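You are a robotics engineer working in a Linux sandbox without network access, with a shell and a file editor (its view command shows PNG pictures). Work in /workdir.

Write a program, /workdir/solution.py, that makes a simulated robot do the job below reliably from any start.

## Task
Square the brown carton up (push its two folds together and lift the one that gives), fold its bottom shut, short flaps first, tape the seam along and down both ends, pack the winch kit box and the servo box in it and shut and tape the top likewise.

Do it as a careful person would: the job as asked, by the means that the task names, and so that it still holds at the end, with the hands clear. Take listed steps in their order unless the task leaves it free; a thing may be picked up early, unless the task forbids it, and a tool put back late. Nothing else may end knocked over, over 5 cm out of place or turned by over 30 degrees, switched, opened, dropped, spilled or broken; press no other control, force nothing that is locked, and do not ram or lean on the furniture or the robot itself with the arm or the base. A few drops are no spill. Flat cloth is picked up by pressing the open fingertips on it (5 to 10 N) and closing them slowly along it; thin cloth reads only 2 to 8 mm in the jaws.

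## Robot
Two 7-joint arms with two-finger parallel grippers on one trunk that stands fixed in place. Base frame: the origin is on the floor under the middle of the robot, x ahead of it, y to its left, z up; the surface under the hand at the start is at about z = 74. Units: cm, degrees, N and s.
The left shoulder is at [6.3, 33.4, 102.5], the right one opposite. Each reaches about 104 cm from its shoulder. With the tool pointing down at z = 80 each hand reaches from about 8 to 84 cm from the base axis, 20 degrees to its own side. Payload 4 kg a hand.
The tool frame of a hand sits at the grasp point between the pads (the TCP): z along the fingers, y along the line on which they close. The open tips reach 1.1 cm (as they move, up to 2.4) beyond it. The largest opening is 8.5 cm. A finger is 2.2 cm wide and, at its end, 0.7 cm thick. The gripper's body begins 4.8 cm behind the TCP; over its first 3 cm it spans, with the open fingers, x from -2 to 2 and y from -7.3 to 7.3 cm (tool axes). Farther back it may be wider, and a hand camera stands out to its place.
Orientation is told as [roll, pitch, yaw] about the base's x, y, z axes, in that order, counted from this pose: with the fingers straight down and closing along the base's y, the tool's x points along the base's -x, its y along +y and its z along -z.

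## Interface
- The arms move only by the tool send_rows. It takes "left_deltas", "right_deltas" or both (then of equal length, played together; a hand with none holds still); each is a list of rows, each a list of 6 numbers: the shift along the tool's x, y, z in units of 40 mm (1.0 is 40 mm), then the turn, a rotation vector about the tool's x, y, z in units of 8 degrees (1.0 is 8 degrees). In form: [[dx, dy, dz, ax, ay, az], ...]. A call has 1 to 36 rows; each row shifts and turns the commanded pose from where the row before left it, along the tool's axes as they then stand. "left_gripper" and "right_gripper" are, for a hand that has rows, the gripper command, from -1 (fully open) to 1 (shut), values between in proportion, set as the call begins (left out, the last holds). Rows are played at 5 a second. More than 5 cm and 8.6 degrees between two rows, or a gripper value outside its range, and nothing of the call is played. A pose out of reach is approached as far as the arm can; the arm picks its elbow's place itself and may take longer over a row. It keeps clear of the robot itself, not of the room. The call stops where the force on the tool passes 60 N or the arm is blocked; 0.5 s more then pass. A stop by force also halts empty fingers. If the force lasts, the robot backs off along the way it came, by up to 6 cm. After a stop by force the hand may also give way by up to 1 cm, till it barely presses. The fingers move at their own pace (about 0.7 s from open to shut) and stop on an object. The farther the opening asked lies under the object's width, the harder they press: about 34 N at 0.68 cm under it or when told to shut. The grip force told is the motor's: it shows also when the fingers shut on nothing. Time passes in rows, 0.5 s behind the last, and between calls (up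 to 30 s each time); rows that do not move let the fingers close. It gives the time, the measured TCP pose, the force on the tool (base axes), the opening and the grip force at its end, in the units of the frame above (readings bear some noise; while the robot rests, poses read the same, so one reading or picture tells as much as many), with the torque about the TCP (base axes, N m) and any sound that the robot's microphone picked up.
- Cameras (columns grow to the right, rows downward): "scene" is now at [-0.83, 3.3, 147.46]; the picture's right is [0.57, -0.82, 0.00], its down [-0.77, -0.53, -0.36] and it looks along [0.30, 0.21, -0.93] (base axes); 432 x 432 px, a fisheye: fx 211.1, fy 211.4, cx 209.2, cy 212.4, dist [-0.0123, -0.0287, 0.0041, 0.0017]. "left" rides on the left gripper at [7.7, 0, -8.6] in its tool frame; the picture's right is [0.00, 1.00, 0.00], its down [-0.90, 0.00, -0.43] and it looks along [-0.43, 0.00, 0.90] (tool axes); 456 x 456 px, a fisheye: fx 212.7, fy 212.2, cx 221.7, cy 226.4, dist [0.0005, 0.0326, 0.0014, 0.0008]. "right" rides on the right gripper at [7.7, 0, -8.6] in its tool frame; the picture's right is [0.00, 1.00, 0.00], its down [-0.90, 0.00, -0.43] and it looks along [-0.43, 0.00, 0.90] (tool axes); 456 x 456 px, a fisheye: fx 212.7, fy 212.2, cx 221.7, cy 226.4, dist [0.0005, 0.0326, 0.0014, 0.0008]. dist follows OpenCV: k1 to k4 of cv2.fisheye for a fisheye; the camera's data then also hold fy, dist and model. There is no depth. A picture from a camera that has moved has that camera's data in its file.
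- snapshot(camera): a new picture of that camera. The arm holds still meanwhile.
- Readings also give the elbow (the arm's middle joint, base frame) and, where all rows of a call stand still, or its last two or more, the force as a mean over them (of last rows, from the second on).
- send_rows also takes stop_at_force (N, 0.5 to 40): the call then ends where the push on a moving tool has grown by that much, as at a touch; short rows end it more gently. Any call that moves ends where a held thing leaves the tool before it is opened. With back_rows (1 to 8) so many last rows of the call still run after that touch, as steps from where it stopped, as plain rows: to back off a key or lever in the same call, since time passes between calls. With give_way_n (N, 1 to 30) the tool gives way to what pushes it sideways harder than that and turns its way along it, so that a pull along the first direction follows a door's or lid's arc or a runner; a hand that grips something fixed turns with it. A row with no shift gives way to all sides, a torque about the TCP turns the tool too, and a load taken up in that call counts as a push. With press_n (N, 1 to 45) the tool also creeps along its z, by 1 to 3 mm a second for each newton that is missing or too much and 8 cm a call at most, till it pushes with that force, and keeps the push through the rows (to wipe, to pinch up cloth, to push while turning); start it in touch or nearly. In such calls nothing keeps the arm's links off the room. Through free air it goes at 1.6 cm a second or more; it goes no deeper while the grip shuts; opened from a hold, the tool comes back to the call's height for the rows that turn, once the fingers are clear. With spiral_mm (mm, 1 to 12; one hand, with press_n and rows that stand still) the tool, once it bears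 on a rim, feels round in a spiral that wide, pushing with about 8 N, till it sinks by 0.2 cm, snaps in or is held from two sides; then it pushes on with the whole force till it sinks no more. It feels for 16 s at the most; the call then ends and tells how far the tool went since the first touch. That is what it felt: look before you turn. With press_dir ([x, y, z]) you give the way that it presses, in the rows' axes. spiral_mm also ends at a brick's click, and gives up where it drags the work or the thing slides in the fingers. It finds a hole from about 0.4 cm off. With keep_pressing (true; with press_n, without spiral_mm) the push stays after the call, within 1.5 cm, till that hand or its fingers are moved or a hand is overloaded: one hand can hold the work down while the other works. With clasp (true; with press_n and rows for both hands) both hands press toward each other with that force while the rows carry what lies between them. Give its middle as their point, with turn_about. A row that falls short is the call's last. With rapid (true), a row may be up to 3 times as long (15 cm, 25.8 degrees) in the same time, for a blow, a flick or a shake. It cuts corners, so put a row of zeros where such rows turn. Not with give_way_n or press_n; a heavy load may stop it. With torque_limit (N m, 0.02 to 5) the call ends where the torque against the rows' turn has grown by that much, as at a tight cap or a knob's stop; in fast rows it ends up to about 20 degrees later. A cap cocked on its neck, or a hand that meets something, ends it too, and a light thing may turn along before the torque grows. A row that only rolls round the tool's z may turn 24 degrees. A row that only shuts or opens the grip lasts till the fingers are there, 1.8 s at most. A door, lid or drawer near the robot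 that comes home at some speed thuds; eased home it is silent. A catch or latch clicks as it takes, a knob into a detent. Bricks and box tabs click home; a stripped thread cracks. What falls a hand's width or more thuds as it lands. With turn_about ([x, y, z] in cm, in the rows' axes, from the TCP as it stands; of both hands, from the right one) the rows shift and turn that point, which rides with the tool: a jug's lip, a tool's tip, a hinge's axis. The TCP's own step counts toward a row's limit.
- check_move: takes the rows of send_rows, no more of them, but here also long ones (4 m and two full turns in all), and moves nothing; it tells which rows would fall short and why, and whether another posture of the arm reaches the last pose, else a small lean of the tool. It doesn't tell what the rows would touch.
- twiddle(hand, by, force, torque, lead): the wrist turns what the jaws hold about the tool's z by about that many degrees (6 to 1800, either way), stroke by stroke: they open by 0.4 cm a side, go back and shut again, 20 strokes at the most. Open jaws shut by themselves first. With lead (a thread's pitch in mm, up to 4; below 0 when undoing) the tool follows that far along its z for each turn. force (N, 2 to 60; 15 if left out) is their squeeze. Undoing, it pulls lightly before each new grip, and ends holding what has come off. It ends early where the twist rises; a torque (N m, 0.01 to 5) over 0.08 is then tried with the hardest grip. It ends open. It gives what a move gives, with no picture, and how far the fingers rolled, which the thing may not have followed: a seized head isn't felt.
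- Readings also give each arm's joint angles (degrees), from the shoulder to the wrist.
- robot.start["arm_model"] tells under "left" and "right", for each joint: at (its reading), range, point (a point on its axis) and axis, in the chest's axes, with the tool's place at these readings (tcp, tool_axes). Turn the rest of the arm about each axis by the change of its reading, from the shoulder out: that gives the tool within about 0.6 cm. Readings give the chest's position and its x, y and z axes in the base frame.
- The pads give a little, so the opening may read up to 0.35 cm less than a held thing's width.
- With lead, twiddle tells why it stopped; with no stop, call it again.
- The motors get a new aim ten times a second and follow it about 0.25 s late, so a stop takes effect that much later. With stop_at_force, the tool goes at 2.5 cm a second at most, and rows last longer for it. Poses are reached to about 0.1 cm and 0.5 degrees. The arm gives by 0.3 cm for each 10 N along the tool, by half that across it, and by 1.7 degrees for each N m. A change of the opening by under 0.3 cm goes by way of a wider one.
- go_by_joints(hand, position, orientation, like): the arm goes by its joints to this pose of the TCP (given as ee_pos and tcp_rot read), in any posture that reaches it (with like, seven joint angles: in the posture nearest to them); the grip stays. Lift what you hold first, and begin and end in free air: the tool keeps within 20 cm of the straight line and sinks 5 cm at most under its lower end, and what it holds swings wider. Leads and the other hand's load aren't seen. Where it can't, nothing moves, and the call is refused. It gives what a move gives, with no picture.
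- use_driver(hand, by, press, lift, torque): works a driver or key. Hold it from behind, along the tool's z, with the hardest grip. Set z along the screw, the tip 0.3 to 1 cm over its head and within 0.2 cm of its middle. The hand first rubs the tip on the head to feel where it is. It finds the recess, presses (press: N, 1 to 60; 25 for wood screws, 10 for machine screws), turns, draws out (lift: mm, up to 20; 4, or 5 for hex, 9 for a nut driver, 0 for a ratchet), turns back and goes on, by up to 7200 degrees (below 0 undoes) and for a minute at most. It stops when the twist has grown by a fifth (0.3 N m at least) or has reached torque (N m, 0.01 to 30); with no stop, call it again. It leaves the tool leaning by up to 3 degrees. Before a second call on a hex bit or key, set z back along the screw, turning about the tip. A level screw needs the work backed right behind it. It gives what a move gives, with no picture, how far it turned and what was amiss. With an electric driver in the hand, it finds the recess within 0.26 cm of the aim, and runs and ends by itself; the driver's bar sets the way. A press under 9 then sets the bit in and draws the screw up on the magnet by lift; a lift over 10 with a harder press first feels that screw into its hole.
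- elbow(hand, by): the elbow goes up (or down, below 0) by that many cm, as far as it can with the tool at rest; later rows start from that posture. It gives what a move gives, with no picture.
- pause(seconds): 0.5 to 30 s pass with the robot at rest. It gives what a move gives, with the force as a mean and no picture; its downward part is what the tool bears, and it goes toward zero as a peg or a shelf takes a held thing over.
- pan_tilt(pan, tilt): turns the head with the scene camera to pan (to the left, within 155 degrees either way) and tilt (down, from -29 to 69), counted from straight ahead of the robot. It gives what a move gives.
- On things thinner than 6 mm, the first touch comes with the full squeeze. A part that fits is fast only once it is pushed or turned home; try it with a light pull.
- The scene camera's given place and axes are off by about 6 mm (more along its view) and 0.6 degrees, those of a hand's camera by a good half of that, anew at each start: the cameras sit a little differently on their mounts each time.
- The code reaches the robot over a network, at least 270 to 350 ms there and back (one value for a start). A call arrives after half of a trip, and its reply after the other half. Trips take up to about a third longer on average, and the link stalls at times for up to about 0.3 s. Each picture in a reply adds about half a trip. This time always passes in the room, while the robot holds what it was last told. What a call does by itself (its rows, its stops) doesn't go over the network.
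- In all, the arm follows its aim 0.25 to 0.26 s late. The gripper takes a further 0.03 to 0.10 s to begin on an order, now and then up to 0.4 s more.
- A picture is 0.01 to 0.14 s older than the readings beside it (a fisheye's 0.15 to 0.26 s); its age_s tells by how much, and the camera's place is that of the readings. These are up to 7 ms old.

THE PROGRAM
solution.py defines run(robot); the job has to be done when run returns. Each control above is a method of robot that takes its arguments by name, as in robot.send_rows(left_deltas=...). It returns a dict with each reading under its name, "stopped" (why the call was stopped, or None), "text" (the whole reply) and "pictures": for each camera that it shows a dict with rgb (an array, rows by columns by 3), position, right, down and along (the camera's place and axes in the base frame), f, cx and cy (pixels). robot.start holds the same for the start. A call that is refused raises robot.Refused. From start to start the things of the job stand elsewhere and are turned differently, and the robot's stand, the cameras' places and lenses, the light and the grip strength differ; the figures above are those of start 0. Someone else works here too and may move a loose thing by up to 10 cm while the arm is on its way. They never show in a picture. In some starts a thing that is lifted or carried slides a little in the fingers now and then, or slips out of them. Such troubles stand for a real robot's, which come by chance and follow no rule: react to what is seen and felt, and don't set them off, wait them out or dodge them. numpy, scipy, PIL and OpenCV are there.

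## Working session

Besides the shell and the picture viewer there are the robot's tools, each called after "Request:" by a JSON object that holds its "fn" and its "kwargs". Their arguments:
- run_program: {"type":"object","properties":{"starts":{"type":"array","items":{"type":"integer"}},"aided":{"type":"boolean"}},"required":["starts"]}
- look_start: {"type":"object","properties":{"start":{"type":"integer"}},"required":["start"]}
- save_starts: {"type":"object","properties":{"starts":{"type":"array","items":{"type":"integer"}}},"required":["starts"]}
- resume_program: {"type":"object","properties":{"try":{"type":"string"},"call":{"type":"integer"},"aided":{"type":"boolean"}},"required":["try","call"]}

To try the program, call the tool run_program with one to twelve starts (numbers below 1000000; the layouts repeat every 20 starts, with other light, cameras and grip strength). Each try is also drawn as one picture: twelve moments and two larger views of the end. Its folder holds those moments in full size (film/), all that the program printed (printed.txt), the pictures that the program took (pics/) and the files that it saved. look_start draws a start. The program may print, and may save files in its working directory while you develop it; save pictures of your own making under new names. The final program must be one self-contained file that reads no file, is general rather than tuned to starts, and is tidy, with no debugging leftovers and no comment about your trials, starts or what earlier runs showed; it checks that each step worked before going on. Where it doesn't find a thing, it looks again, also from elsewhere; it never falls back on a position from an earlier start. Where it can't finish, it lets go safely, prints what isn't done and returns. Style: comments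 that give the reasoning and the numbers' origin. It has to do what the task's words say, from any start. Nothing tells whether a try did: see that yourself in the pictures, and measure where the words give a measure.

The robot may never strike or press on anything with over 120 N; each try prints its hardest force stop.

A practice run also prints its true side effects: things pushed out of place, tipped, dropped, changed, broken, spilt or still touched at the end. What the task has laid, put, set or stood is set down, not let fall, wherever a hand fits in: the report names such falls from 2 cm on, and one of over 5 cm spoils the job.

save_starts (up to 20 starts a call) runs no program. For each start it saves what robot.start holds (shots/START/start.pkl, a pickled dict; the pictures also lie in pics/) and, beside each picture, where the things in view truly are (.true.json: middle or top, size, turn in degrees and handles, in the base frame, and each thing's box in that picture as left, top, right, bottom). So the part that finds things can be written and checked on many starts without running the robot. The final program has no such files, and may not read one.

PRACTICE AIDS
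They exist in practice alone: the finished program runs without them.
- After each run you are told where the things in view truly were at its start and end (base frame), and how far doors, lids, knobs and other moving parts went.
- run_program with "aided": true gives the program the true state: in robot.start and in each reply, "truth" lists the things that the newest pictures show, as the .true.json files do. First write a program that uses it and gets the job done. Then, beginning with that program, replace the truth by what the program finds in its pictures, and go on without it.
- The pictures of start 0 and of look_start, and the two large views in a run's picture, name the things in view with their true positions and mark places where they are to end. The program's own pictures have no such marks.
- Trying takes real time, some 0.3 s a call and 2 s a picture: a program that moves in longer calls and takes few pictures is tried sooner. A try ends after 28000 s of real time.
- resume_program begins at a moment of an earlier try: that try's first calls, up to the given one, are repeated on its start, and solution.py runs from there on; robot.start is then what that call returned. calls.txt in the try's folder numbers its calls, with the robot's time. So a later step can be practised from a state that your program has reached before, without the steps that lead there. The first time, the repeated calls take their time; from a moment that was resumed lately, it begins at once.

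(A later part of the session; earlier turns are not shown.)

```bash
cd /workdir && ls && wc -l src/*.py && cat bd.sh rs.py
```

```text
bd.sh
crop.py
dev
dry.py
last.sh
lg.py
lg.sh
mk.sh
mont.py
old
pics
rs.py
runs
sheet.py
shots
smoke.py
solution.py
src
start0
tmp
vt.py
   43 src/hook.py
  116 src/p0_head.py
   97 src/p1_arm.py
  159 src/p2_hands.py
  115 src/p3_things.py
  283 src/p4_vision.py
  157 src/p5_moves.py
  714 src/p6_job.py
   15 src/x_break.py
   13 src/x_cam.py
   43 src/x_job.py
    7 src/x_survey.py
 1762 total
#!/bin/bash
cd /workdir; cat src/p[0-9]*.py src/hook.py "$@" > solution.py && python3 -c "import ast;ast.parse(open('solution.py').read())"
#!/usr/bin/env python3
"""rs.py [rundir step] [last]: builds solution.py (dev), resuming at a step"""
import sys,glob,base64,re,subprocess
a=sys.argv[1:]; x=open('/workdir/src/x_job.py').read()
if len(a)>=2:
    d=glob.glob(f'/workdir/runs/{a[0]}*')[0]; raw=open(f'{d}/state{int(a[1]):02d}.pkl','rb').read()
    x=x.replace('STATE = None',f'STATE = {base64.b64encode(raw)!r}').replace('FIRST, LAST = 0, 99',f'FIRST, LAST = {a[1]}, {a[2] if len(a)>2 else 99}')
    print(d,[l for l in open(d+'/log.txt') if l.startswith(f'== {int(a[1])} ')])
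elif a: x=x.replace('FIRST, LAST = 0, 99',f'FIRST, LAST = 0, {a[0]}')
open('/workdir/tmp/x_run.py','w').write(x); subprocess.run(['/workdir/bd.sh','tmp/x_run.py'])
```

```bash
cd /workdir && cat src/p0*.py src/p1*.py src/p2*.py
```

```text
"""Erect a flat carton, tape its bottom, pack two boxes in it and tape its top.

Units are cm, degrees and N; places are in the robot's base frame.
"""
import itertools
import math
from collections import namedtuple

import cv2
import numpy as np
from scipy.optimize import minimize
from scipy.spatial.transform import Rotation

X, Y, Z = np.eye(3)
LEFT, RIGHT = BOTH = ("left", "right")
SIDE = {LEFT: 1.0, RIGHT: -1.0}
TABLE = 74.0

Pose = namedtuple("Pose", "p R")


class Trouble(Exception):
    """A step did not go as planned; the caller may clear the hands and try again."""


# ------------------------------------------------------------------ geometry

def vec(*parts):
    return np.array(parts, float)


def unit(v):
    return np.asarray(v, float) / np.linalg.norm(v)


def sin(deg):
    return math.sin(math.radians(deg))


def cos(deg):
    return math.cos(math.radians(deg))


def wrap(deg, period=360.0):
    return (deg + period / 2) % period - period / 2


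def heading(deg):
    """The level direction that is turned by deg from straight ahead."""
    return vec(cos(deg), sin(deg), 0)


def at_height(p, z):
    return vec(p[0], p[1], z)


def rot(axis, deg):
    x, y, z = axis
    c, s = cos(deg), sin(deg)
    k = 1 - c
    return np.array([[c + x * x * k, x * y * k - z * s, x * z * k + y * s],
                     [y * x * k + z * s, c + y * y * k, y * z * k - x * s],
                     [z * x * k - y * s, z * y * k + x * s, c + z * z * k]])


def turn_of(R):
    """Rotation vector of R, in degrees."""
    v = vec(R[2, 1] - R[1, 2], R[0, 2] - R[2, 0], R[1, 0] - R[0, 1]) / 2
    s, c = np.linalg.norm(v), (np.trace(R) - 1) / 2
    if s < 1e-4:
        return np.degrees(v) if c > 0 else Rotation.from_matrix(R).as_rotvec(degrees=True)
    return v / s * math.degrees(math.atan2(s, c))


def frame(z, x):
    """Tool axes with the fingers along z and the camera's side as near to x as can be."""
    z = unit(z)
    x = unit(x - z * (x @ z))
    return np.column_stack([x, np.cross(z, x), z])


def leaning(inward, deg):
    """Tool axes with the fingers pointing down and by deg inward, the camera outside."""
    return frame(inward * sin(deg) - Z * cos(deg), -inward * cos(deg) - Z * sin(deg))


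def shifted(pose, by):
    return Pose(pose.p + by, pose.R)


def between(a, b, step=4.0, turn=7.5, pivot=np.zeros(3)):
    """Poses from a (left out) to b; the point pivot (tool axes) goes in a straight line."""
    twist = turn_of(a.R.T @ b.R)
    angle = np.linalg.norm(twist)
    start, end = a.p + a.R @ pivot, b.p + b.R @ pivot
    way = np.linalg.norm(end - start) + math.radians(angle) * np.linalg.norm(pivot)
    count = max(1, math.ceil(way / step - 1e-6), math.ceil(angle / turn - 1e-6))
    poses = []
    for u in np.arange(1, count + 1) / count:
        R = a.R @ rot(twist / angle, angle * u) if angle > 1e-6 else b.R
        poses.append(Pose(start + (end - start) * u - R @ pivot, R))
    return poses


def through(*poses, **pace):
    return [pose for a, b in zip(poses, poses[1:]) for pose in between(a, b, **pace)]


def apart(a, b):
    """How far two poses differ; 2.5 degrees count like 1 cm."""
    return np.linalg.norm(a.p - b.p) + np.linalg.norm(turn_of(a.R.T @ b.R)) / 2.5


def nearest(path, pose):
    return int(np.argmin([apart(step, pose) for step in path]))


# ---------------------------------------------------------------- kinematics

class Arm:
    """One arm's kinematics, used to choose a posture that lasts through a whole step."""

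    def __init__(self, start, hand):
        model, chest = start["arm_model"][hand], np.array(start["chest position"])
        self.side = SIDE[hand]
        self.zero = np.array(model["at"])
        self.low, self.high = np.array(model["range"]).T
        self.points = np.array(model["point"]) + chest
        self.axes = np.array([unit(axis) for axis in model["axis"]])
        tool_x, _, tool_z = np.array(model["tool_axes"])
        self.tool = Pose(np.array(model["tcp"]) + chest, frame(tool_z, tool_x))

    def forward(self, q):
        """The tool's pose, and a point and the direction of each joint's axis."""
        R, shift = np.eye(3), np.zeros(3)
        points, axes = np.empty((7, 3)), np.empty((7, 3))
        for i, angle in enumerate(q - self.zero):
            points[i], axes[i] = R @ self.points[i] + shift, R @ self.axes[i]
            R = R @ rot(self.axes[i], angle)
            shift = points[i] - R @ self.points[i]
        return Pose(R @ self.tool.p + shift, R @ self.tool.R), points, axes

    def solve(self, pose, q, rounds=12):
        """Least joint motion from q to the pose, which is how the robot follows rows.

        Gives the angles, the joint points and the Jacobian, or None if out of reach.
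        """
        for _ in range(rounds):
            tool, points, axes = self.forward(q)
            # Lengths count in units of the hand's 30 cm, to weigh like angles.
            error = np.r_[(pose.p - tool.p) / 30, np.radians(turn_of(pose.R @ tool.R.T))]
            J = np.vstack([np.cross(axes, tool.p - points).T / 30, axes.T])
            size = np.linalg.norm(error)
            if size < 3e-3:
                return q, points, J
            step = J.T @ np.linalg.solve(J @ J.T + 1e-3 * np.eye(6), error)
            q = q + np.degrees(step) * min(1.0, 0.5 / size)
        return None

    def margin(self, q):
        return min(np.min(q - self.low), np.min(self.high - q))

    def postures(self, pose):
        """Postures at the pose, with the elbow swung round step by step."""
        seeds = (vec(0, 35, swing, 90, 0, 70, 0) for swing in (0, -60, 60))
        first = next(filter(None, (self.solve(pose, q, 60) for q in seeds)), None)
        found = [first[0]] if first else []
        for way in (1, -1) if first else ():
            q, _, J = first
            idle = np.linalg.svd(J)[2][-1] * way
            for _ in range(22):
                result = self.solve(pose, q + 14 * idle)
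                if not result or result[1][3, 2] < TABLE + 20:
                    break
                q, _, J = result
                new = np.linalg.svd(J)[2][-1]
                idle = new if new @ idle > 0 else -new
                found.append(q)
        # Half turns of the joints on both sides of a hinge mirror that hinge's angle.
        found = [q if q[1] > 0 else q * [1, -1, 1, 1, 1, 1, 1] + [180, 0, 180, 0, 0, 0, 0]
                 for q in found]
        found = [q if q[5] > 0 else q * [1, 1, 1, 1, 1, -1, 1] + [0, 0, 0, 0, 180, 0, 180]
                 for q in found]
        return [q for q in map(wrap, found) if self.margin(q) > 1]

    def elbow_room(self, elbow):
        """The elbow stays up, clear of the head and of the other arm. The left one also stays
        within the robot's own width, for a wall may stand on that side. Scaled like degrees."""
        ahead, out, up = elbow * [1, self.side, 1]
        return min(1.5 * (up - 95), 1.5 * (out - 8), 2 * ahead + 10,
                   4 * (44 - out) if self.side > 0 else math.inf)

    def merit(self, q, path):
        """How well a posture lasts along a path; about the least joint margin in degrees."""
        worst = 25.0
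        for pose in path:
            result = self.solve(pose, q)
            if not result:
                return -math.inf
            q, points, _ = result
            worst = min(worst, self.margin(q), self.elbow_room(points[3]))
        return worst

    def plan(self, path, now, as_is):
        """The best merit and its posture at the path's start; None where rows do as well."""
        def worth(q):
            # On the way there all joints turn evenly, and the elbow bulges out.
            way = min(self.elbow_room(self.forward(step)[1][3]) for step in np.linspace(now, q, 7)[1:])
            return min(self.merit(q, path), 2 * way + 10) - 0.012 * np.abs(q - now).sum()
        best = max(self.postures(path[0]), key=worth, default=None)
        if best is None or worth(best) <= as_is + 2:
            return as_is, None
        return self.merit(best, path), best

# -------------------------------------------------------------------- motion

DOWN = np.diag([-1.0, 1.0, -1.0])     # tool axes at roll, pitch and yaw 0
OPEN, SHUT = 8.5, 0.0


def tip_length(gap):
    """How far the fingertips reach beyond the TCP; they swing back as they open."""
    return float(np.interp(gap, [0, 3, 5, 7, 8.5], [2.4, 2.3, 2.05, 1.6, 1.1]))


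def putting(point, R, part):
    """The pose with axes R that puts a part of the hand (tool axes) at the point."""
    return Pose(point - R @ part, R)


class Hands:
    """Moves the hands along poses in the base frame and keeps the newest readings."""

    def __init__(self, robot):
        self.robot = robot
        self.reading = robot.start
        self.arm = {hand: Arm(robot.start, hand) for hand in BOTH}
        self.aim = {hand: self.pose(hand) for hand in BOTH}
        self.loaded = set()           # hands that hold something
        self.heard = []

    def pose(self, hand):
        angles = self.reading[hand + "_tcp_rot"]
        return Pose(vec(*self.reading[hand + "_ee_pos"]),
                    Rotation.from_euler("xyz", angles, degrees=True).as_matrix() @ DOWN)

    def force(self, hand):
        return vec(*self.reading[hand + "_wrist_force"])

    def gap(self, hand):
        return self.reading[hand + "_finger_gap"]

    def joints(self, hand):
        return vec(*self.reading[hand + "_joint angles"])

    def call(self, name, keep=(), **arguments):
        """Calls the robot. Hands not named in keep take their next rows from where they are."""
        try:
            self.reading = getattr(self.robot, name)(**arguments)
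        except self.robot.Refused as refusal:
            raise Trouble(f"{name} was refused: {refusal}") from None
        for hand in BOTH:
            if hand not in keep or self.reading["stopped"]:
                self.aim[hand] = self.pose(hand)
        self.heard += [line for line in self.reading["text"].splitlines() if "heard" in line]
        return self.reading["stopped"]

    def count(self, sound):
        return sum(line.count(sound) for line in self.heard)

    def at_rest(self, hand):
        """Once a push is off, the hand is where it aims."""
        self.aim[hand] = self.pose(hand)

    def rows(self, hand, path):
        poses = [self.aim[hand]] + path
        return [np.r_[a.R.T @ (b.p - a.p) / 4, turn_of(a.R.T @ b.R) / 8].tolist()
                for a, b in zip(poses, poses[1:])]

    def play(self, paths, gaps=None, **options):
        """Plays a path for one hand or both. Tells whether a wanted touch ended it."""
        count = max(map(len, paths.values()))
        paths = {hand: path + path[-1:] * (count - len(path)) for hand, path in paths.items()}
        feeling = "press_n" in options
        arguments = {hand + "_deltas": self.rows(hand, path[:36]) for hand, path in paths.items()}
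        for hand, gap in (gaps or {}).items():
            arguments[hand + "_gripper"] = 1 - 2 * gap / OPEN
        stopped = self.call("send_rows", keep=() if feeling else paths, **arguments, **options)
        # Whatever is carried here is over 2 cm thick.
        emptied = {hand for hand in self.loaded if self.gap(hand) < 1.2}
        if emptied:
            self.loaded -= emptied
            raise Trouble("the load slipped out of the hand")
        if stopped and "left the tool" in stopped:
            # Empty fingers that come off a surface give this stop too: go on.
            return self.play({hand: self.rest_of(hand, path) for hand, path in paths.items()},
                             gaps, **options)
        if stopped:
            if "stop_at_force" in options:
                return True
            raise Trouble(stopped)
        for hand, path in paths.items() if not feeling else ():
            self.aim[hand] = path[:36][-1]
            miss = np.linalg.norm(self.pose(hand).p - self.aim[hand].p)
            # Unloaded, the hand is where it aims, so the sum of the rows cannot drift.
            if miss > 2.5 or hand not in self.loaded and np.linalg.norm(self.force(hand)) < 2.5:
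                self.aim[hand] = self.pose(hand)
            if miss > 2.5:
                raise Trouble(f"the {hand} hand fell {miss:.0f} cm short")
        if count > 36:
            return self.play({hand: path[36:] for hand, path in paths.items()}, **options)
        return False

    def follow(self, paths, **options):
        """Makes the steps of these paths from wherever pressing has taken each hand."""
        for first in range(0, len(next(iter(paths.values()))) - 1, 36):
            self.aim.update({hand: path[first] for hand, path in paths.items()})
            self.play({hand: path[first + 1:first + 37] for hand, path in paths.items()}, **options)
            if any(apart(path[:first + 37][-1], self.pose(hand)) > 6 for hand, path in paths.items()):
                raise Trouble("the hands have strayed from their way")

    def rest_of(self, hand, path):
        here = self.aim[hand]
        index = nearest(path, here)
        return between(here, path[index]) + path[index + 1:]

    def move(self, goals, gaps=None, step=4.0, turn=7.5, **options):
        """Moves each hand straight to its goal, or through its list of goals."""
        paths = {hand: through(self.aim[hand], *(goal if isinstance(goal, list) else [goal]),
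                               step=step, turn=turn) for hand, goal in goals.items()}
        return self.play(paths, gaps, **options)

    def shift(self, shifts, **options):
        return self.move({hand: shifted(self.aim[hand], by) for hand, by in shifts.items()},
                         **options)

    def jaws(self, gaps):
        self.play({hand: [self.aim[hand]] for hand in gaps}, gaps)

    def press(self, hand, path, direction, force, **options):
        """Follows the path while pushing along direction (base axes) with that force."""
        self.play({hand: path}, press_n=force,
                  press_dir=(self.aim[hand].R.T @ direction).tolist(), **options)

    def lasting(self, hand, poses):
        """How well the present posture lasts through these poses, and the best posture for them."""
        arm, now = self.arm[hand], self.joints(hand)
        path = poses[:1] + through(*poses, step=9, turn=18)
        as_is = arm.merit(now, between(self.aim[hand], poses[0], 9, 18) + path)
        # 12 degrees of margin cover what the robot's own choice of elbow adds.
        return (as_is, None) if as_is >= 12 else arm.plan(path, now, as_is)

    def reach(self, plans, gaps=None):
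        """Takes each hand to the first of its poses, in a posture that lasts through the rest.

        Rows are preferred: they go straight, while a move by the joints swings out.
        """
        for hand, poses in plans.items():
            merit, posture = self.lasting(hand, poses)
            if merit == -math.inf:
                raise Trouble(f"the {hand} hand cannot reach {np.round(poses[0].p)}")
            if posture is not None:
                angles = Rotation.from_matrix(poses[0].R @ DOWN).as_euler("xyz", degrees=True)
                stopped = self.call("go_by_joints", hand=hand, position=poses[0].p.tolist(),
                                    orientation=angles.tolist(), like=posture.tolist())
                if stopped:
                    raise Trouble(stopped)
        self.move({hand: poses[0] for hand, poses in plans.items()}, gaps)

    def picture(self, camera):
        return self.robot.snapshot(camera=camera)["pictures"][camera]
```

```bash
cd /workdir && cat src/p3*.py src/p4*.py
```

```text
# ---------------------------------------------------------------- the things

# Colour classes of a pixel. HIDDEN is the robot itself or outside the picture.
HIDDEN, PLAIN, BRIGHT, SHADE, DARK, BROWN, RED, GREEN, BLUE, TEAL = range(10)


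def evidence(votes):
    """What a pixel of each class says for a part being there; -1 unless votes names it."""
    table = np.full(10, -1.0, np.float32)
    for colour, vote in {HIDDEN: 0, **votes}.items():
        table[colour] = vote
    return table


def block(x, y, z):
    """The six faces of a block that spans these three ranges."""
    corners = np.array(list(itertools.product(x, y, z)), float)
    return list(corners[[[0, 1, 3, 2], [4, 5, 7, 6], [0, 1, 5, 4],
                         [2, 3, 7, 6], [0, 2, 6, 4], [1, 3, 7, 5]]])


class Place(namedtuple("Place", "x y yaw")):
    """Where a thing stands on the table, and the heading of its own x axis."""

    @property
    def along(self):
        return heading(self.yaw)

    @property
    def across(self):
        return heading(self.yaw + 90)

    def point(self, along=0.0, across=0.0, up=0.0):
        return vec(self.x, self.y, TABLE + up) + self.along * along + self.across * across

    def turned_near(self, yaw):
        """The same place for a thing that looks alike after half a turn."""
        return self._replace(yaw=yaw + wrap(self.yaw - yaw, 180))

    def distance(self, other):
        return math.hypot(self.x - other.x, self.y - other.y)


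# parts: (evidence, faces) pairs; a later part covers an earlier one. The faces are in the
# thing's own axes, with z from the table up. patch: the height and the width of its
# colour's patch, where a search sets out from. period: the turn that leaves it alike.
Shape = namedtuple("Shape", "name parts colour patch period glossy")

# The carton, measured between the middles of its 0.35 cm card.
LENGTH, WIDTH, DEPTH, FLAP, CARD = 22.3, 15.35, 10.1, 7.5, 0.35
CARD_EVIDENCE = evidence({BROWN: 1, DARK: 0, BRIGHT: -0.6, RED: 0, GREEN: 0, BLUE: 0})
TUBE = DEPTH / 2 + FLAP               # half its length with the flaps straight out


def carton_shape(faces, height):
    return Shape("carton", [(CARD_EVIDENCE, faces)], BROWN, (height, 20), 180, False)


def flat_carton():
    """Its x axis runs from fold to fold."""
    half = (LENGTH + WIDTH) / 2 - CARD
    return carton_shape(block((-half, half), (-TUBE, TUBE), (0, 0.9)), 0.9)


def lying_carton(corner=90.0):
    """A tube on a long wall, x across that wall; corner is its inner angle at the +x edge."""
    lean = vec(-cos(corner), 0, sin(corner)) * WIDTH
    low = [vec(s * LENGTH / 2, 0, CARD / 2) for s in (1, -1)]
    ring = [low[0], low[0] + lean, low[1] + lean, low[1]]
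    return carton_shape([np.array([a - Y * TUBE, a + Y * TUBE, b + Y * TUBE, b - Y * TUBE])
                         for a, b in zip(ring, ring[1:] + ring[:1])], WIDTH / 2)


def rim_height(on_flaps):
    """Height over the table of the top of a standing carton's walls."""
    return DEPTH + (FLAP if on_flaps else CARD)


def standing_carton(on_flaps, short=0.0, long=0.0):
    """x along the seam; the upper flaps are folded inward by short and long degrees."""
    rim, faces = rim_height(on_flaps), []
    for out, half, side, fold in ((X, LENGTH / 2, Y * WIDTH / 2, short),
                                  (Y, WIDTH / 2, X * LENGTH / 2, long)):
        for sign in (1, -1):
            foot = sign * out * (half + CARD / 2)
            hinge = foot + Z * rim
            tip = hinge + FLAP * (Z * cos(fold) - sign * out * sin(fold))
            faces += [np.array([a - side, a + side, b + side, b - side])
                      for a, b in ((foot, hinge), (hinge, tip))]
    return carton_shape(faces, rim / 2 + 2)


def box_shape(name, colour, length, width, height):
    """A coloured box; a white strip takes up a third of its top. Its gloss may glare."""
    body = block((-length / 2, length / 2), (-width / 2, width / 2), (0, height))
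    strip = block((-length / 2, length / 2), (-width / 2, -width / 6), (height, height))[-1:]
    return Shape(name, [(evidence({colour: 1, DARK: 0.5, SHADE: 0, BRIGHT: -0.1, TEAL: 0}), body),
                        (evidence({BRIGHT: 0.5, PLAIN: -0.1, SHADE: -0.5}), strip)],
                 colour, (0.7 * height, width), 360, True)


Box = namedtuple("Box", "length width height shape")
WINCH = Box(12.0, 5.5, 4.4, box_shape("winch kit box", GREEN, 12.0, 5.5, 4.4))
SERVO = Box(7.5, 5.0, 3.6, box_shape("servo box", BLUE, 7.5, 5.0, 3.6))

# The tape gun, lying on its side: x from the handle to the roller, measured from its middle.
HUB = vec(3.65, 0.9, 5.5)
GUN = Shape("tape gun",
            [(evidence({RED: 1, DARK: 0, BRIGHT: -0.5, BROWN: -0.5}),
              block((-15.35, -2.6), (-2.8, -0.6), (1.4, 4.4))),
             (evidence({RED: 1, DARK: 0, BRIGHT: -0.3}),
              [np.array([HUB + 3.8 * heading(a) for a in range(0, 360, 20)])])],
            RED, (4.5, 16), 360, False)


# -------------------------------------------------------------------- vision

def colour_classes(rgb, table):
    """Classes by hue, saturation and brightness, all relative to the table's own colour."""
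    hue, saturation, value = cv2.split(cv2.cvtColor(rgb / table.astype(np.float32),
                                                    cv2.COLOR_RGB2HSV))
    classes = np.select([value < 0.42, value < 0.72, value < 1.13], [DARK, SHADE, PLAIN], BRIGHT)
    burnt = rgb[..., :2].min(axis=2) > 250
    classes[burnt] = BRIGHT
    # The table's saturation stays under 0.1. Card has 0.42, so its edge lies at half of
    # that, but it pales where the picture is burnt out. In the dark, noise looks like colour.
    floor = np.where(value < 0.42, 0.3, 0.14) + (value < 0.14)
    card = np.where(burnt, 0.09, floor + 0.07)
    for colour, low, high, least in ((RED, -25, 17, floor), (BROWN, 17, 68, card),
                                     (GREEN, 68, 162, floor), (TEAL, 162, 192, floor),
                                     (BLUE, 192, 270, floor)):
        classes[(saturation > least) & ((hue - low) % 360 < high - low)] = colour
    return classes.astype(np.uint8)


class View:
    """A fisheye picture, with the robot's own parts masked out."""

    def __init__(self, camera, picture, balls):
        self.camera, self.rgb = camera, picture["rgb"]
        self.position = vec(*picture["position"])
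        self.axes = np.array([picture[name] for name in ("right", "down", "along")], float)
        self.focal, self.centre = vec(picture["f"], picture["fy"]), vec(picture["cx"], picture["cy"])
        self.bend = np.r_[picture["dist"][::-1], 1.0]
        self.table = None
        self.clear = np.zeros(self.rgb.shape[:2], np.uint8)
        middle = self.rgb.shape[0] // 2
        cv2.circle(self.clear, (middle, middle), int(1.03 * middle), 1, -1)
        if camera != "scene":
            self.clear[self.own_fingers()] = 0
        for centre, radius in balls:
            way = centre - self.position
            distance = np.linalg.norm(way)
            if distance > 2.5 * radius and way @ self.axes[2] > 0.2 * distance:
                size = 1.15 * self.focal[0] * math.asin(radius / distance)
                cv2.circle(self.clear, tuple(map(int, self.project(centre))), int(size), 0, -1)

    def own_fingers(self):
        """The black fingers: the dark, colourless patch that rises from the lower edge."""
        smooth = cv2.blur(self.rgb, (3, 3)).astype(int)
        height, width = smooth.shape[:2]
        base = smooth[-40:-10, width // 2 - 60:width // 2 + 60].max(axis=2)
        dark = (smooth.max(axis=2) < 35 + 2.2 * np.median(base)) & (np.ptp(smooth, axis=2) < 20)
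        dark[:height // 2] = False
        _, labels = cv2.connectedComponents(dark.astype(np.uint8))
        fingers = dark & (labels == labels[-25, width // 2])
        return cv2.dilate(fingers.astype(np.uint8), np.ones((7, 7), np.uint8)) > 0

    def project(self, points):
        local = (points - self.position) @ self.axes.T
        off = np.hypot(local[..., 0], local[..., 1]) + 1e-9
        angle = np.arctan2(off, local[..., 2])
        angle = angle * np.where(angle < 1.3, np.polyval(self.bend, angle ** 2), 2)
        return self.centre + self.focal * local[..., :2] * (angle / off)[..., None]

    def sample(self, points):
        """Colours at a grid of points in the room, and which of them are in clear view."""
        pixels = self.project(points).astype(np.float32)
        return (cv2.remap(self.rgb, pixels, None, cv2.INTER_LINEAR),
                cv2.remap(self.clear, pixels, None, cv2.INTER_NEAREST) > 0)

    def classes(self, points):
        rgb, clear = self.sample(points)
        return colour_classes(rgb, self.table) * clear

    def table_colour(self):
        """The usual colour of what is bright and nearly grey in the middle of the table."""
        rgb, clear = self.sample(level_grid((36, 66), (-55, 35), TABLE, 1.0))
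        rgb = rgb[clear].astype(float)
        grey = rgb[(rgb.max(axis=1) > 80) & (np.ptp(rgb, axis=1) < 0.22 * rgb.max(axis=1))]
        return np.median(grey, axis=0) if len(grey) > 100 else vec(190, 190, 190)


def level_grid(xs, ys, z, step):
    x, y = np.meshgrid(np.arange(*xs, step), np.arange(*ys, step), indexing="ij")
    return np.dstack([x, y, np.full(x.shape, z)])


class Window:
    """The part of a view around a thing, redrawn as a pinhole picture so edges are straight."""

    SIZE = 280

    def __init__(self, view, shape, place):
        corners = np.vstack([face for _, faces in shape.parts for face in faces])
        middle = place.point(up=corners[:, 2].max() / 2)
        radius = np.linalg.norm(corners - Z * corners[:, 2].max() / 2, axis=1).max() + 6
        self.view, self.distance = view, np.linalg.norm(middle - view.position)
        self.axes = frame(middle - view.position, view.axes[0]).T
        half = math.tan(min(math.asin(min(radius / self.distance, 1)), 1.0))
        self.focal = self.SIZE / 2 / half
        steps = (np.arange(self.SIZE) - self.SIZE / 2) / self.focal
        rays = np.dstack([*np.meshgrid(steps, steps), np.ones((self.SIZE, self.SIZE))])
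        self.classes = view.classes(view.position + rays @ self.axes)
        # A blur of 0.25 cm lets views that disagree a little settle on their mean.
        blur = 0.25 * self.focal / self.distance
        self.votes = [cv2.GaussianBlur(votes[self.classes], (0, 0), blur)
                      for votes, _ in shape.parts]
        self.cell = (self.distance / self.focal) ** 2

    def trust(self, shape):
        """A mounting error grows with the distance; gloss glares when seen from straight above."""
        slant = math.degrees(math.acos(-self.axes[2, 2]))
        glare = np.interp(slant, [20, 33], [0.03, 1]) if shape.glossy else 1
        return glare * (0.4 if self.view.table.min() > 250 else 1) / (self.distance + 15) ** 2

    def outline(self, shape, pose):
        """Which part of the shape each pixel would show; 0 for none."""
        image = np.zeros((self.SIZE, self.SIZE), np.uint8)
        R, shift = self.axes @ pose.R, self.axes @ (pose.p - self.view.position)
        for number, (_, faces) in enumerate(shape.parts, 1):
            local = np.array(faces) @ R.T + shift
            pixels = self.SIZE / 2 + self.focal * local[..., :2] / np.maximum(local[..., 2:], 1)
            for face in np.rint(16 * pixels).astype(np.int32):
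                cv2.fillConvexPoly(image, face, number, cv2.LINE_8, 4)
        return image

    def score(self, shape, pose):
        """The evidence inside the outline, in square cm."""
        image = self.outline(shape, pose)
        return self.cell * sum(float(np.vdot(votes, (image == number).astype(np.float32)))
                               for number, votes in enumerate(self.votes, 1))

    def seen(self, shape, pose):
        """The area of the outline that is in clear view."""
        return self.cell * np.count_nonzero(self.outline(shape, pose) * self.classes)


def standing_at(place):
    return Pose(place.point(), rot(Z, place.yaw))


def climb(score, start, steps, fineness):
    """The values near start with the best score."""
    start, steps = vec(*start), vec(*steps)
    simplex = np.vstack([np.zeros(len(start)), np.eye(len(start))])
    best = minimize(lambda u: -score(start + u * steps), simplex[0], method="Nelder-Mead",
                    options={"initial_simplex": simplex, "xatol": fineness, "fatol": math.inf})
    return start + best.x * steps


def mounting_error(view, tool):
    """How far a hand's camera sits from its given place, in tool axes.

    The outline of the open fingertips is known (2.2 by 0.7 cm; their rounded end shows 0.9
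    beyond the TCP), so the error is the shift that lays this outline on the edge from black to bright.
    """
    corners = np.array([[1.1, 4.95, 0.1], [1.1, 4.95, 0.9], [1.1, 4.25, 0.9],
                        [-1.1, 4.25, 0.9], [-1.1, 4.25, -1.8]])
    sides = np.array([np.linspace(a, b, 8)[1:-1] for a, b in zip(corners, corners[1:])])
    sides = np.vstack([sides, (sides * [1, -1, 1])[:, ::-1]])
    light = cv2.GaussianBlur(view.rgb.max(axis=2).astype(np.float32), (0, 0), 1.2)

    def contrast(error):
        pixels = view.project((sides - error) @ tool.R.T + tool.p)
        out = (pixels[:, -1:] - pixels[:, :1])[..., ::-1] * [-1, 1]
        out *= 2 / np.linalg.norm(out, axis=-1, keepdims=True)
        outside, inside = (cv2.remap(light, spots.astype(np.float32), None, cv2.INTER_LINEAR)
                           for spots in (pixels + out, pixels - out))
        return np.mean(outside - inside)

    coarse = max(itertools.product(np.arange(-0.9, 1, 0.2), repeat=3), key=contrast)
    return climb(contrast, coarse, (0.1, 0.1, 0.1), 0.1)


# share: how much of the outline agrees with the views, up to 1; evidence: how much in all.
Fit = namedtuple("Fit", "place share evidence")


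class Sight:
    """Fits the outlines of known shapes to a few views of one moment."""

    def __init__(self, views):
        self.views = views

    def windows(self, shape, place):
        windows = [Window(view, shape, place) for view in self.views]
        return [(window, window.trust(shape)) for window in windows]

    @staticmethod
    def score(windows, shape, place):
        pose = standing_at(place)
        return sum(weight * window.score(shape, pose) for window, weight in windows)

    def fit(self, shape, guess, turns=(0,)):
        """The best place near the guess."""
        def score(place):
            return self.score(windows, shape, Place(*place))

        windows = self.windows(shape, guess)
        starts = [guess._replace(yaw=guess.yaw + turn) for turn in turns]
        place = Place(*max((climb(score, start, (2.5, 2.5, 12), 0.1) for start in starts), key=score))
        if place.distance(guess) > 2:
            windows = self.windows(shape, place)
        place = Place(*climb(score, place, (0.6, 0.6, 2), 0.03))
        seen = sum(weight * window.seen(shape, standing_at(place)) for window, weight in windows)
        return Fit(place, score(place) / max(seen, 1e-9), score(place))

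    def search(self, shape):
        """Fits the shape, turned every way, at the largest patch of its colour on the table."""
        height, size = shape.patch
        grid = level_grid((16, 84), (-84, 48), TABLE + height, 0.5)
        votes = 0.0
        for view in self.views:
            classes = view.classes(grid)
            near = 1 / (np.linalg.norm(grid - view.position, axis=2) + 40) ** 2
            votes += near * np.select([classes == shape.colour, classes == HIDDEN], [1, 0], -0.2)
        density = cv2.GaussianBlur(votes, (0, 0), 0.7 * size)
        x, y, _ = grid[np.unravel_index(density.argmax(), density.shape)]
        return self.fit(shape, Place(x, y, 0.0), range(0, shape.period, 30))

    def colour_inside(self, colour, carton):
        """The largest area of this colour that a view shows through the open carton's rim."""
        grid = level_grid((-10, 10), (-6.5, 6.5), rim_height(False), 0.25)
        points = grid @ rot(Z, carton.yaw).T + carton.point()
        return max(np.count_nonzero(view.classes(points) == colour) for view in self.views) / 16

    def table_edge(self):
        """How far ahead the table begins: the floor before it is much darker than its top."""
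        view = self.views[0]
        grid = level_grid((8, 48), (-30, 10), TABLE, 0.5)
        rgb, clear = view.sample(grid)
        lit = ((rgb / view.table).max(axis=2) > 0.7) & clear
        share = lit.sum(axis=1) / np.maximum(clear.sum(axis=1), 1)
        return grid[np.flatnonzero(share < 0.5).max(initial=0), 0, 0]


def robot_balls(hands, camera):
    """Balls that cover the arms, save the camera's own hand."""
    balls = []
    for hand in BOTH:
        tool, points, _ = hands.arm[hand].forward(hands.joints(hand))
        chain = [points[1], points[3], points[5], tool.p - 12 * tool.R[:, 2]]
        if hand == camera:
            chain.pop()
        else:
            spread = 1 + hands.gap(hand) / 2
            balls += [(tool.p + tool.R @ offset, radius) for offset, radius in (
                (vec(7.7, 0, -9.5), 3.5), (vec(0, 3.5, -6), 4), (vec(0, -3.5, -6), 4),
                (vec(0, spread, -1.5), 2.6), (vec(0, -spread, -1.5), 2.6),
                (vec(0, spread - 0.5, 1), 1.8), (vec(0, 0.5 - spread, 1), 1.8))]
        balls += [(a + (b - a) * u, 5.3) for a, b in zip(chain, chain[1:])
                  for u in np.linspace(0, 1, 10)]
    return balls


class Eyes:
    """The three cameras, each with the correction of its mounting and its colour cast."""

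    CAMERAS = ("scene",) + BOTH

    def __init__(self, hands):
        self.hands = hands
        self.error = {hand: mounting_error(View(hand, hands.reading["pictures"][hand], []),
                                           hands.pose(hand)) for hand in BOTH}
        self.error["scene"] = np.zeros(3)
        self.table = {}

    def view(self, camera):
        view = View(camera, self.hands.picture(camera), robot_balls(self.hands, camera))
        axes = self.hands.pose(camera).R if camera in BOTH else np.eye(3)
        view.position += axes @ self.error[camera]
        if camera not in self.table:
            self.table[camera] = view.table_colour()
        view.table = self.table[camera]
        return view

    def look(self, *cameras):
        return Sight([self.view(camera) for camera in cameras or self.CAMERAS])

    def align_scene(self, sight, shape, place):
        """The scene camera is the less exact one: shift it till it agrees with the hands'."""
        scene, *others = sight.views
        near, far = (Sight(views).fit(shape, place) for views in (others, [scene]))
        if min(near.share, far.share) > 0.6 and near.place.distance(far.place) < 3:
            self.error["scene"] += near.place.point() - far.place.point()
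            scene.position += near.place.point() - far.place.point()
```

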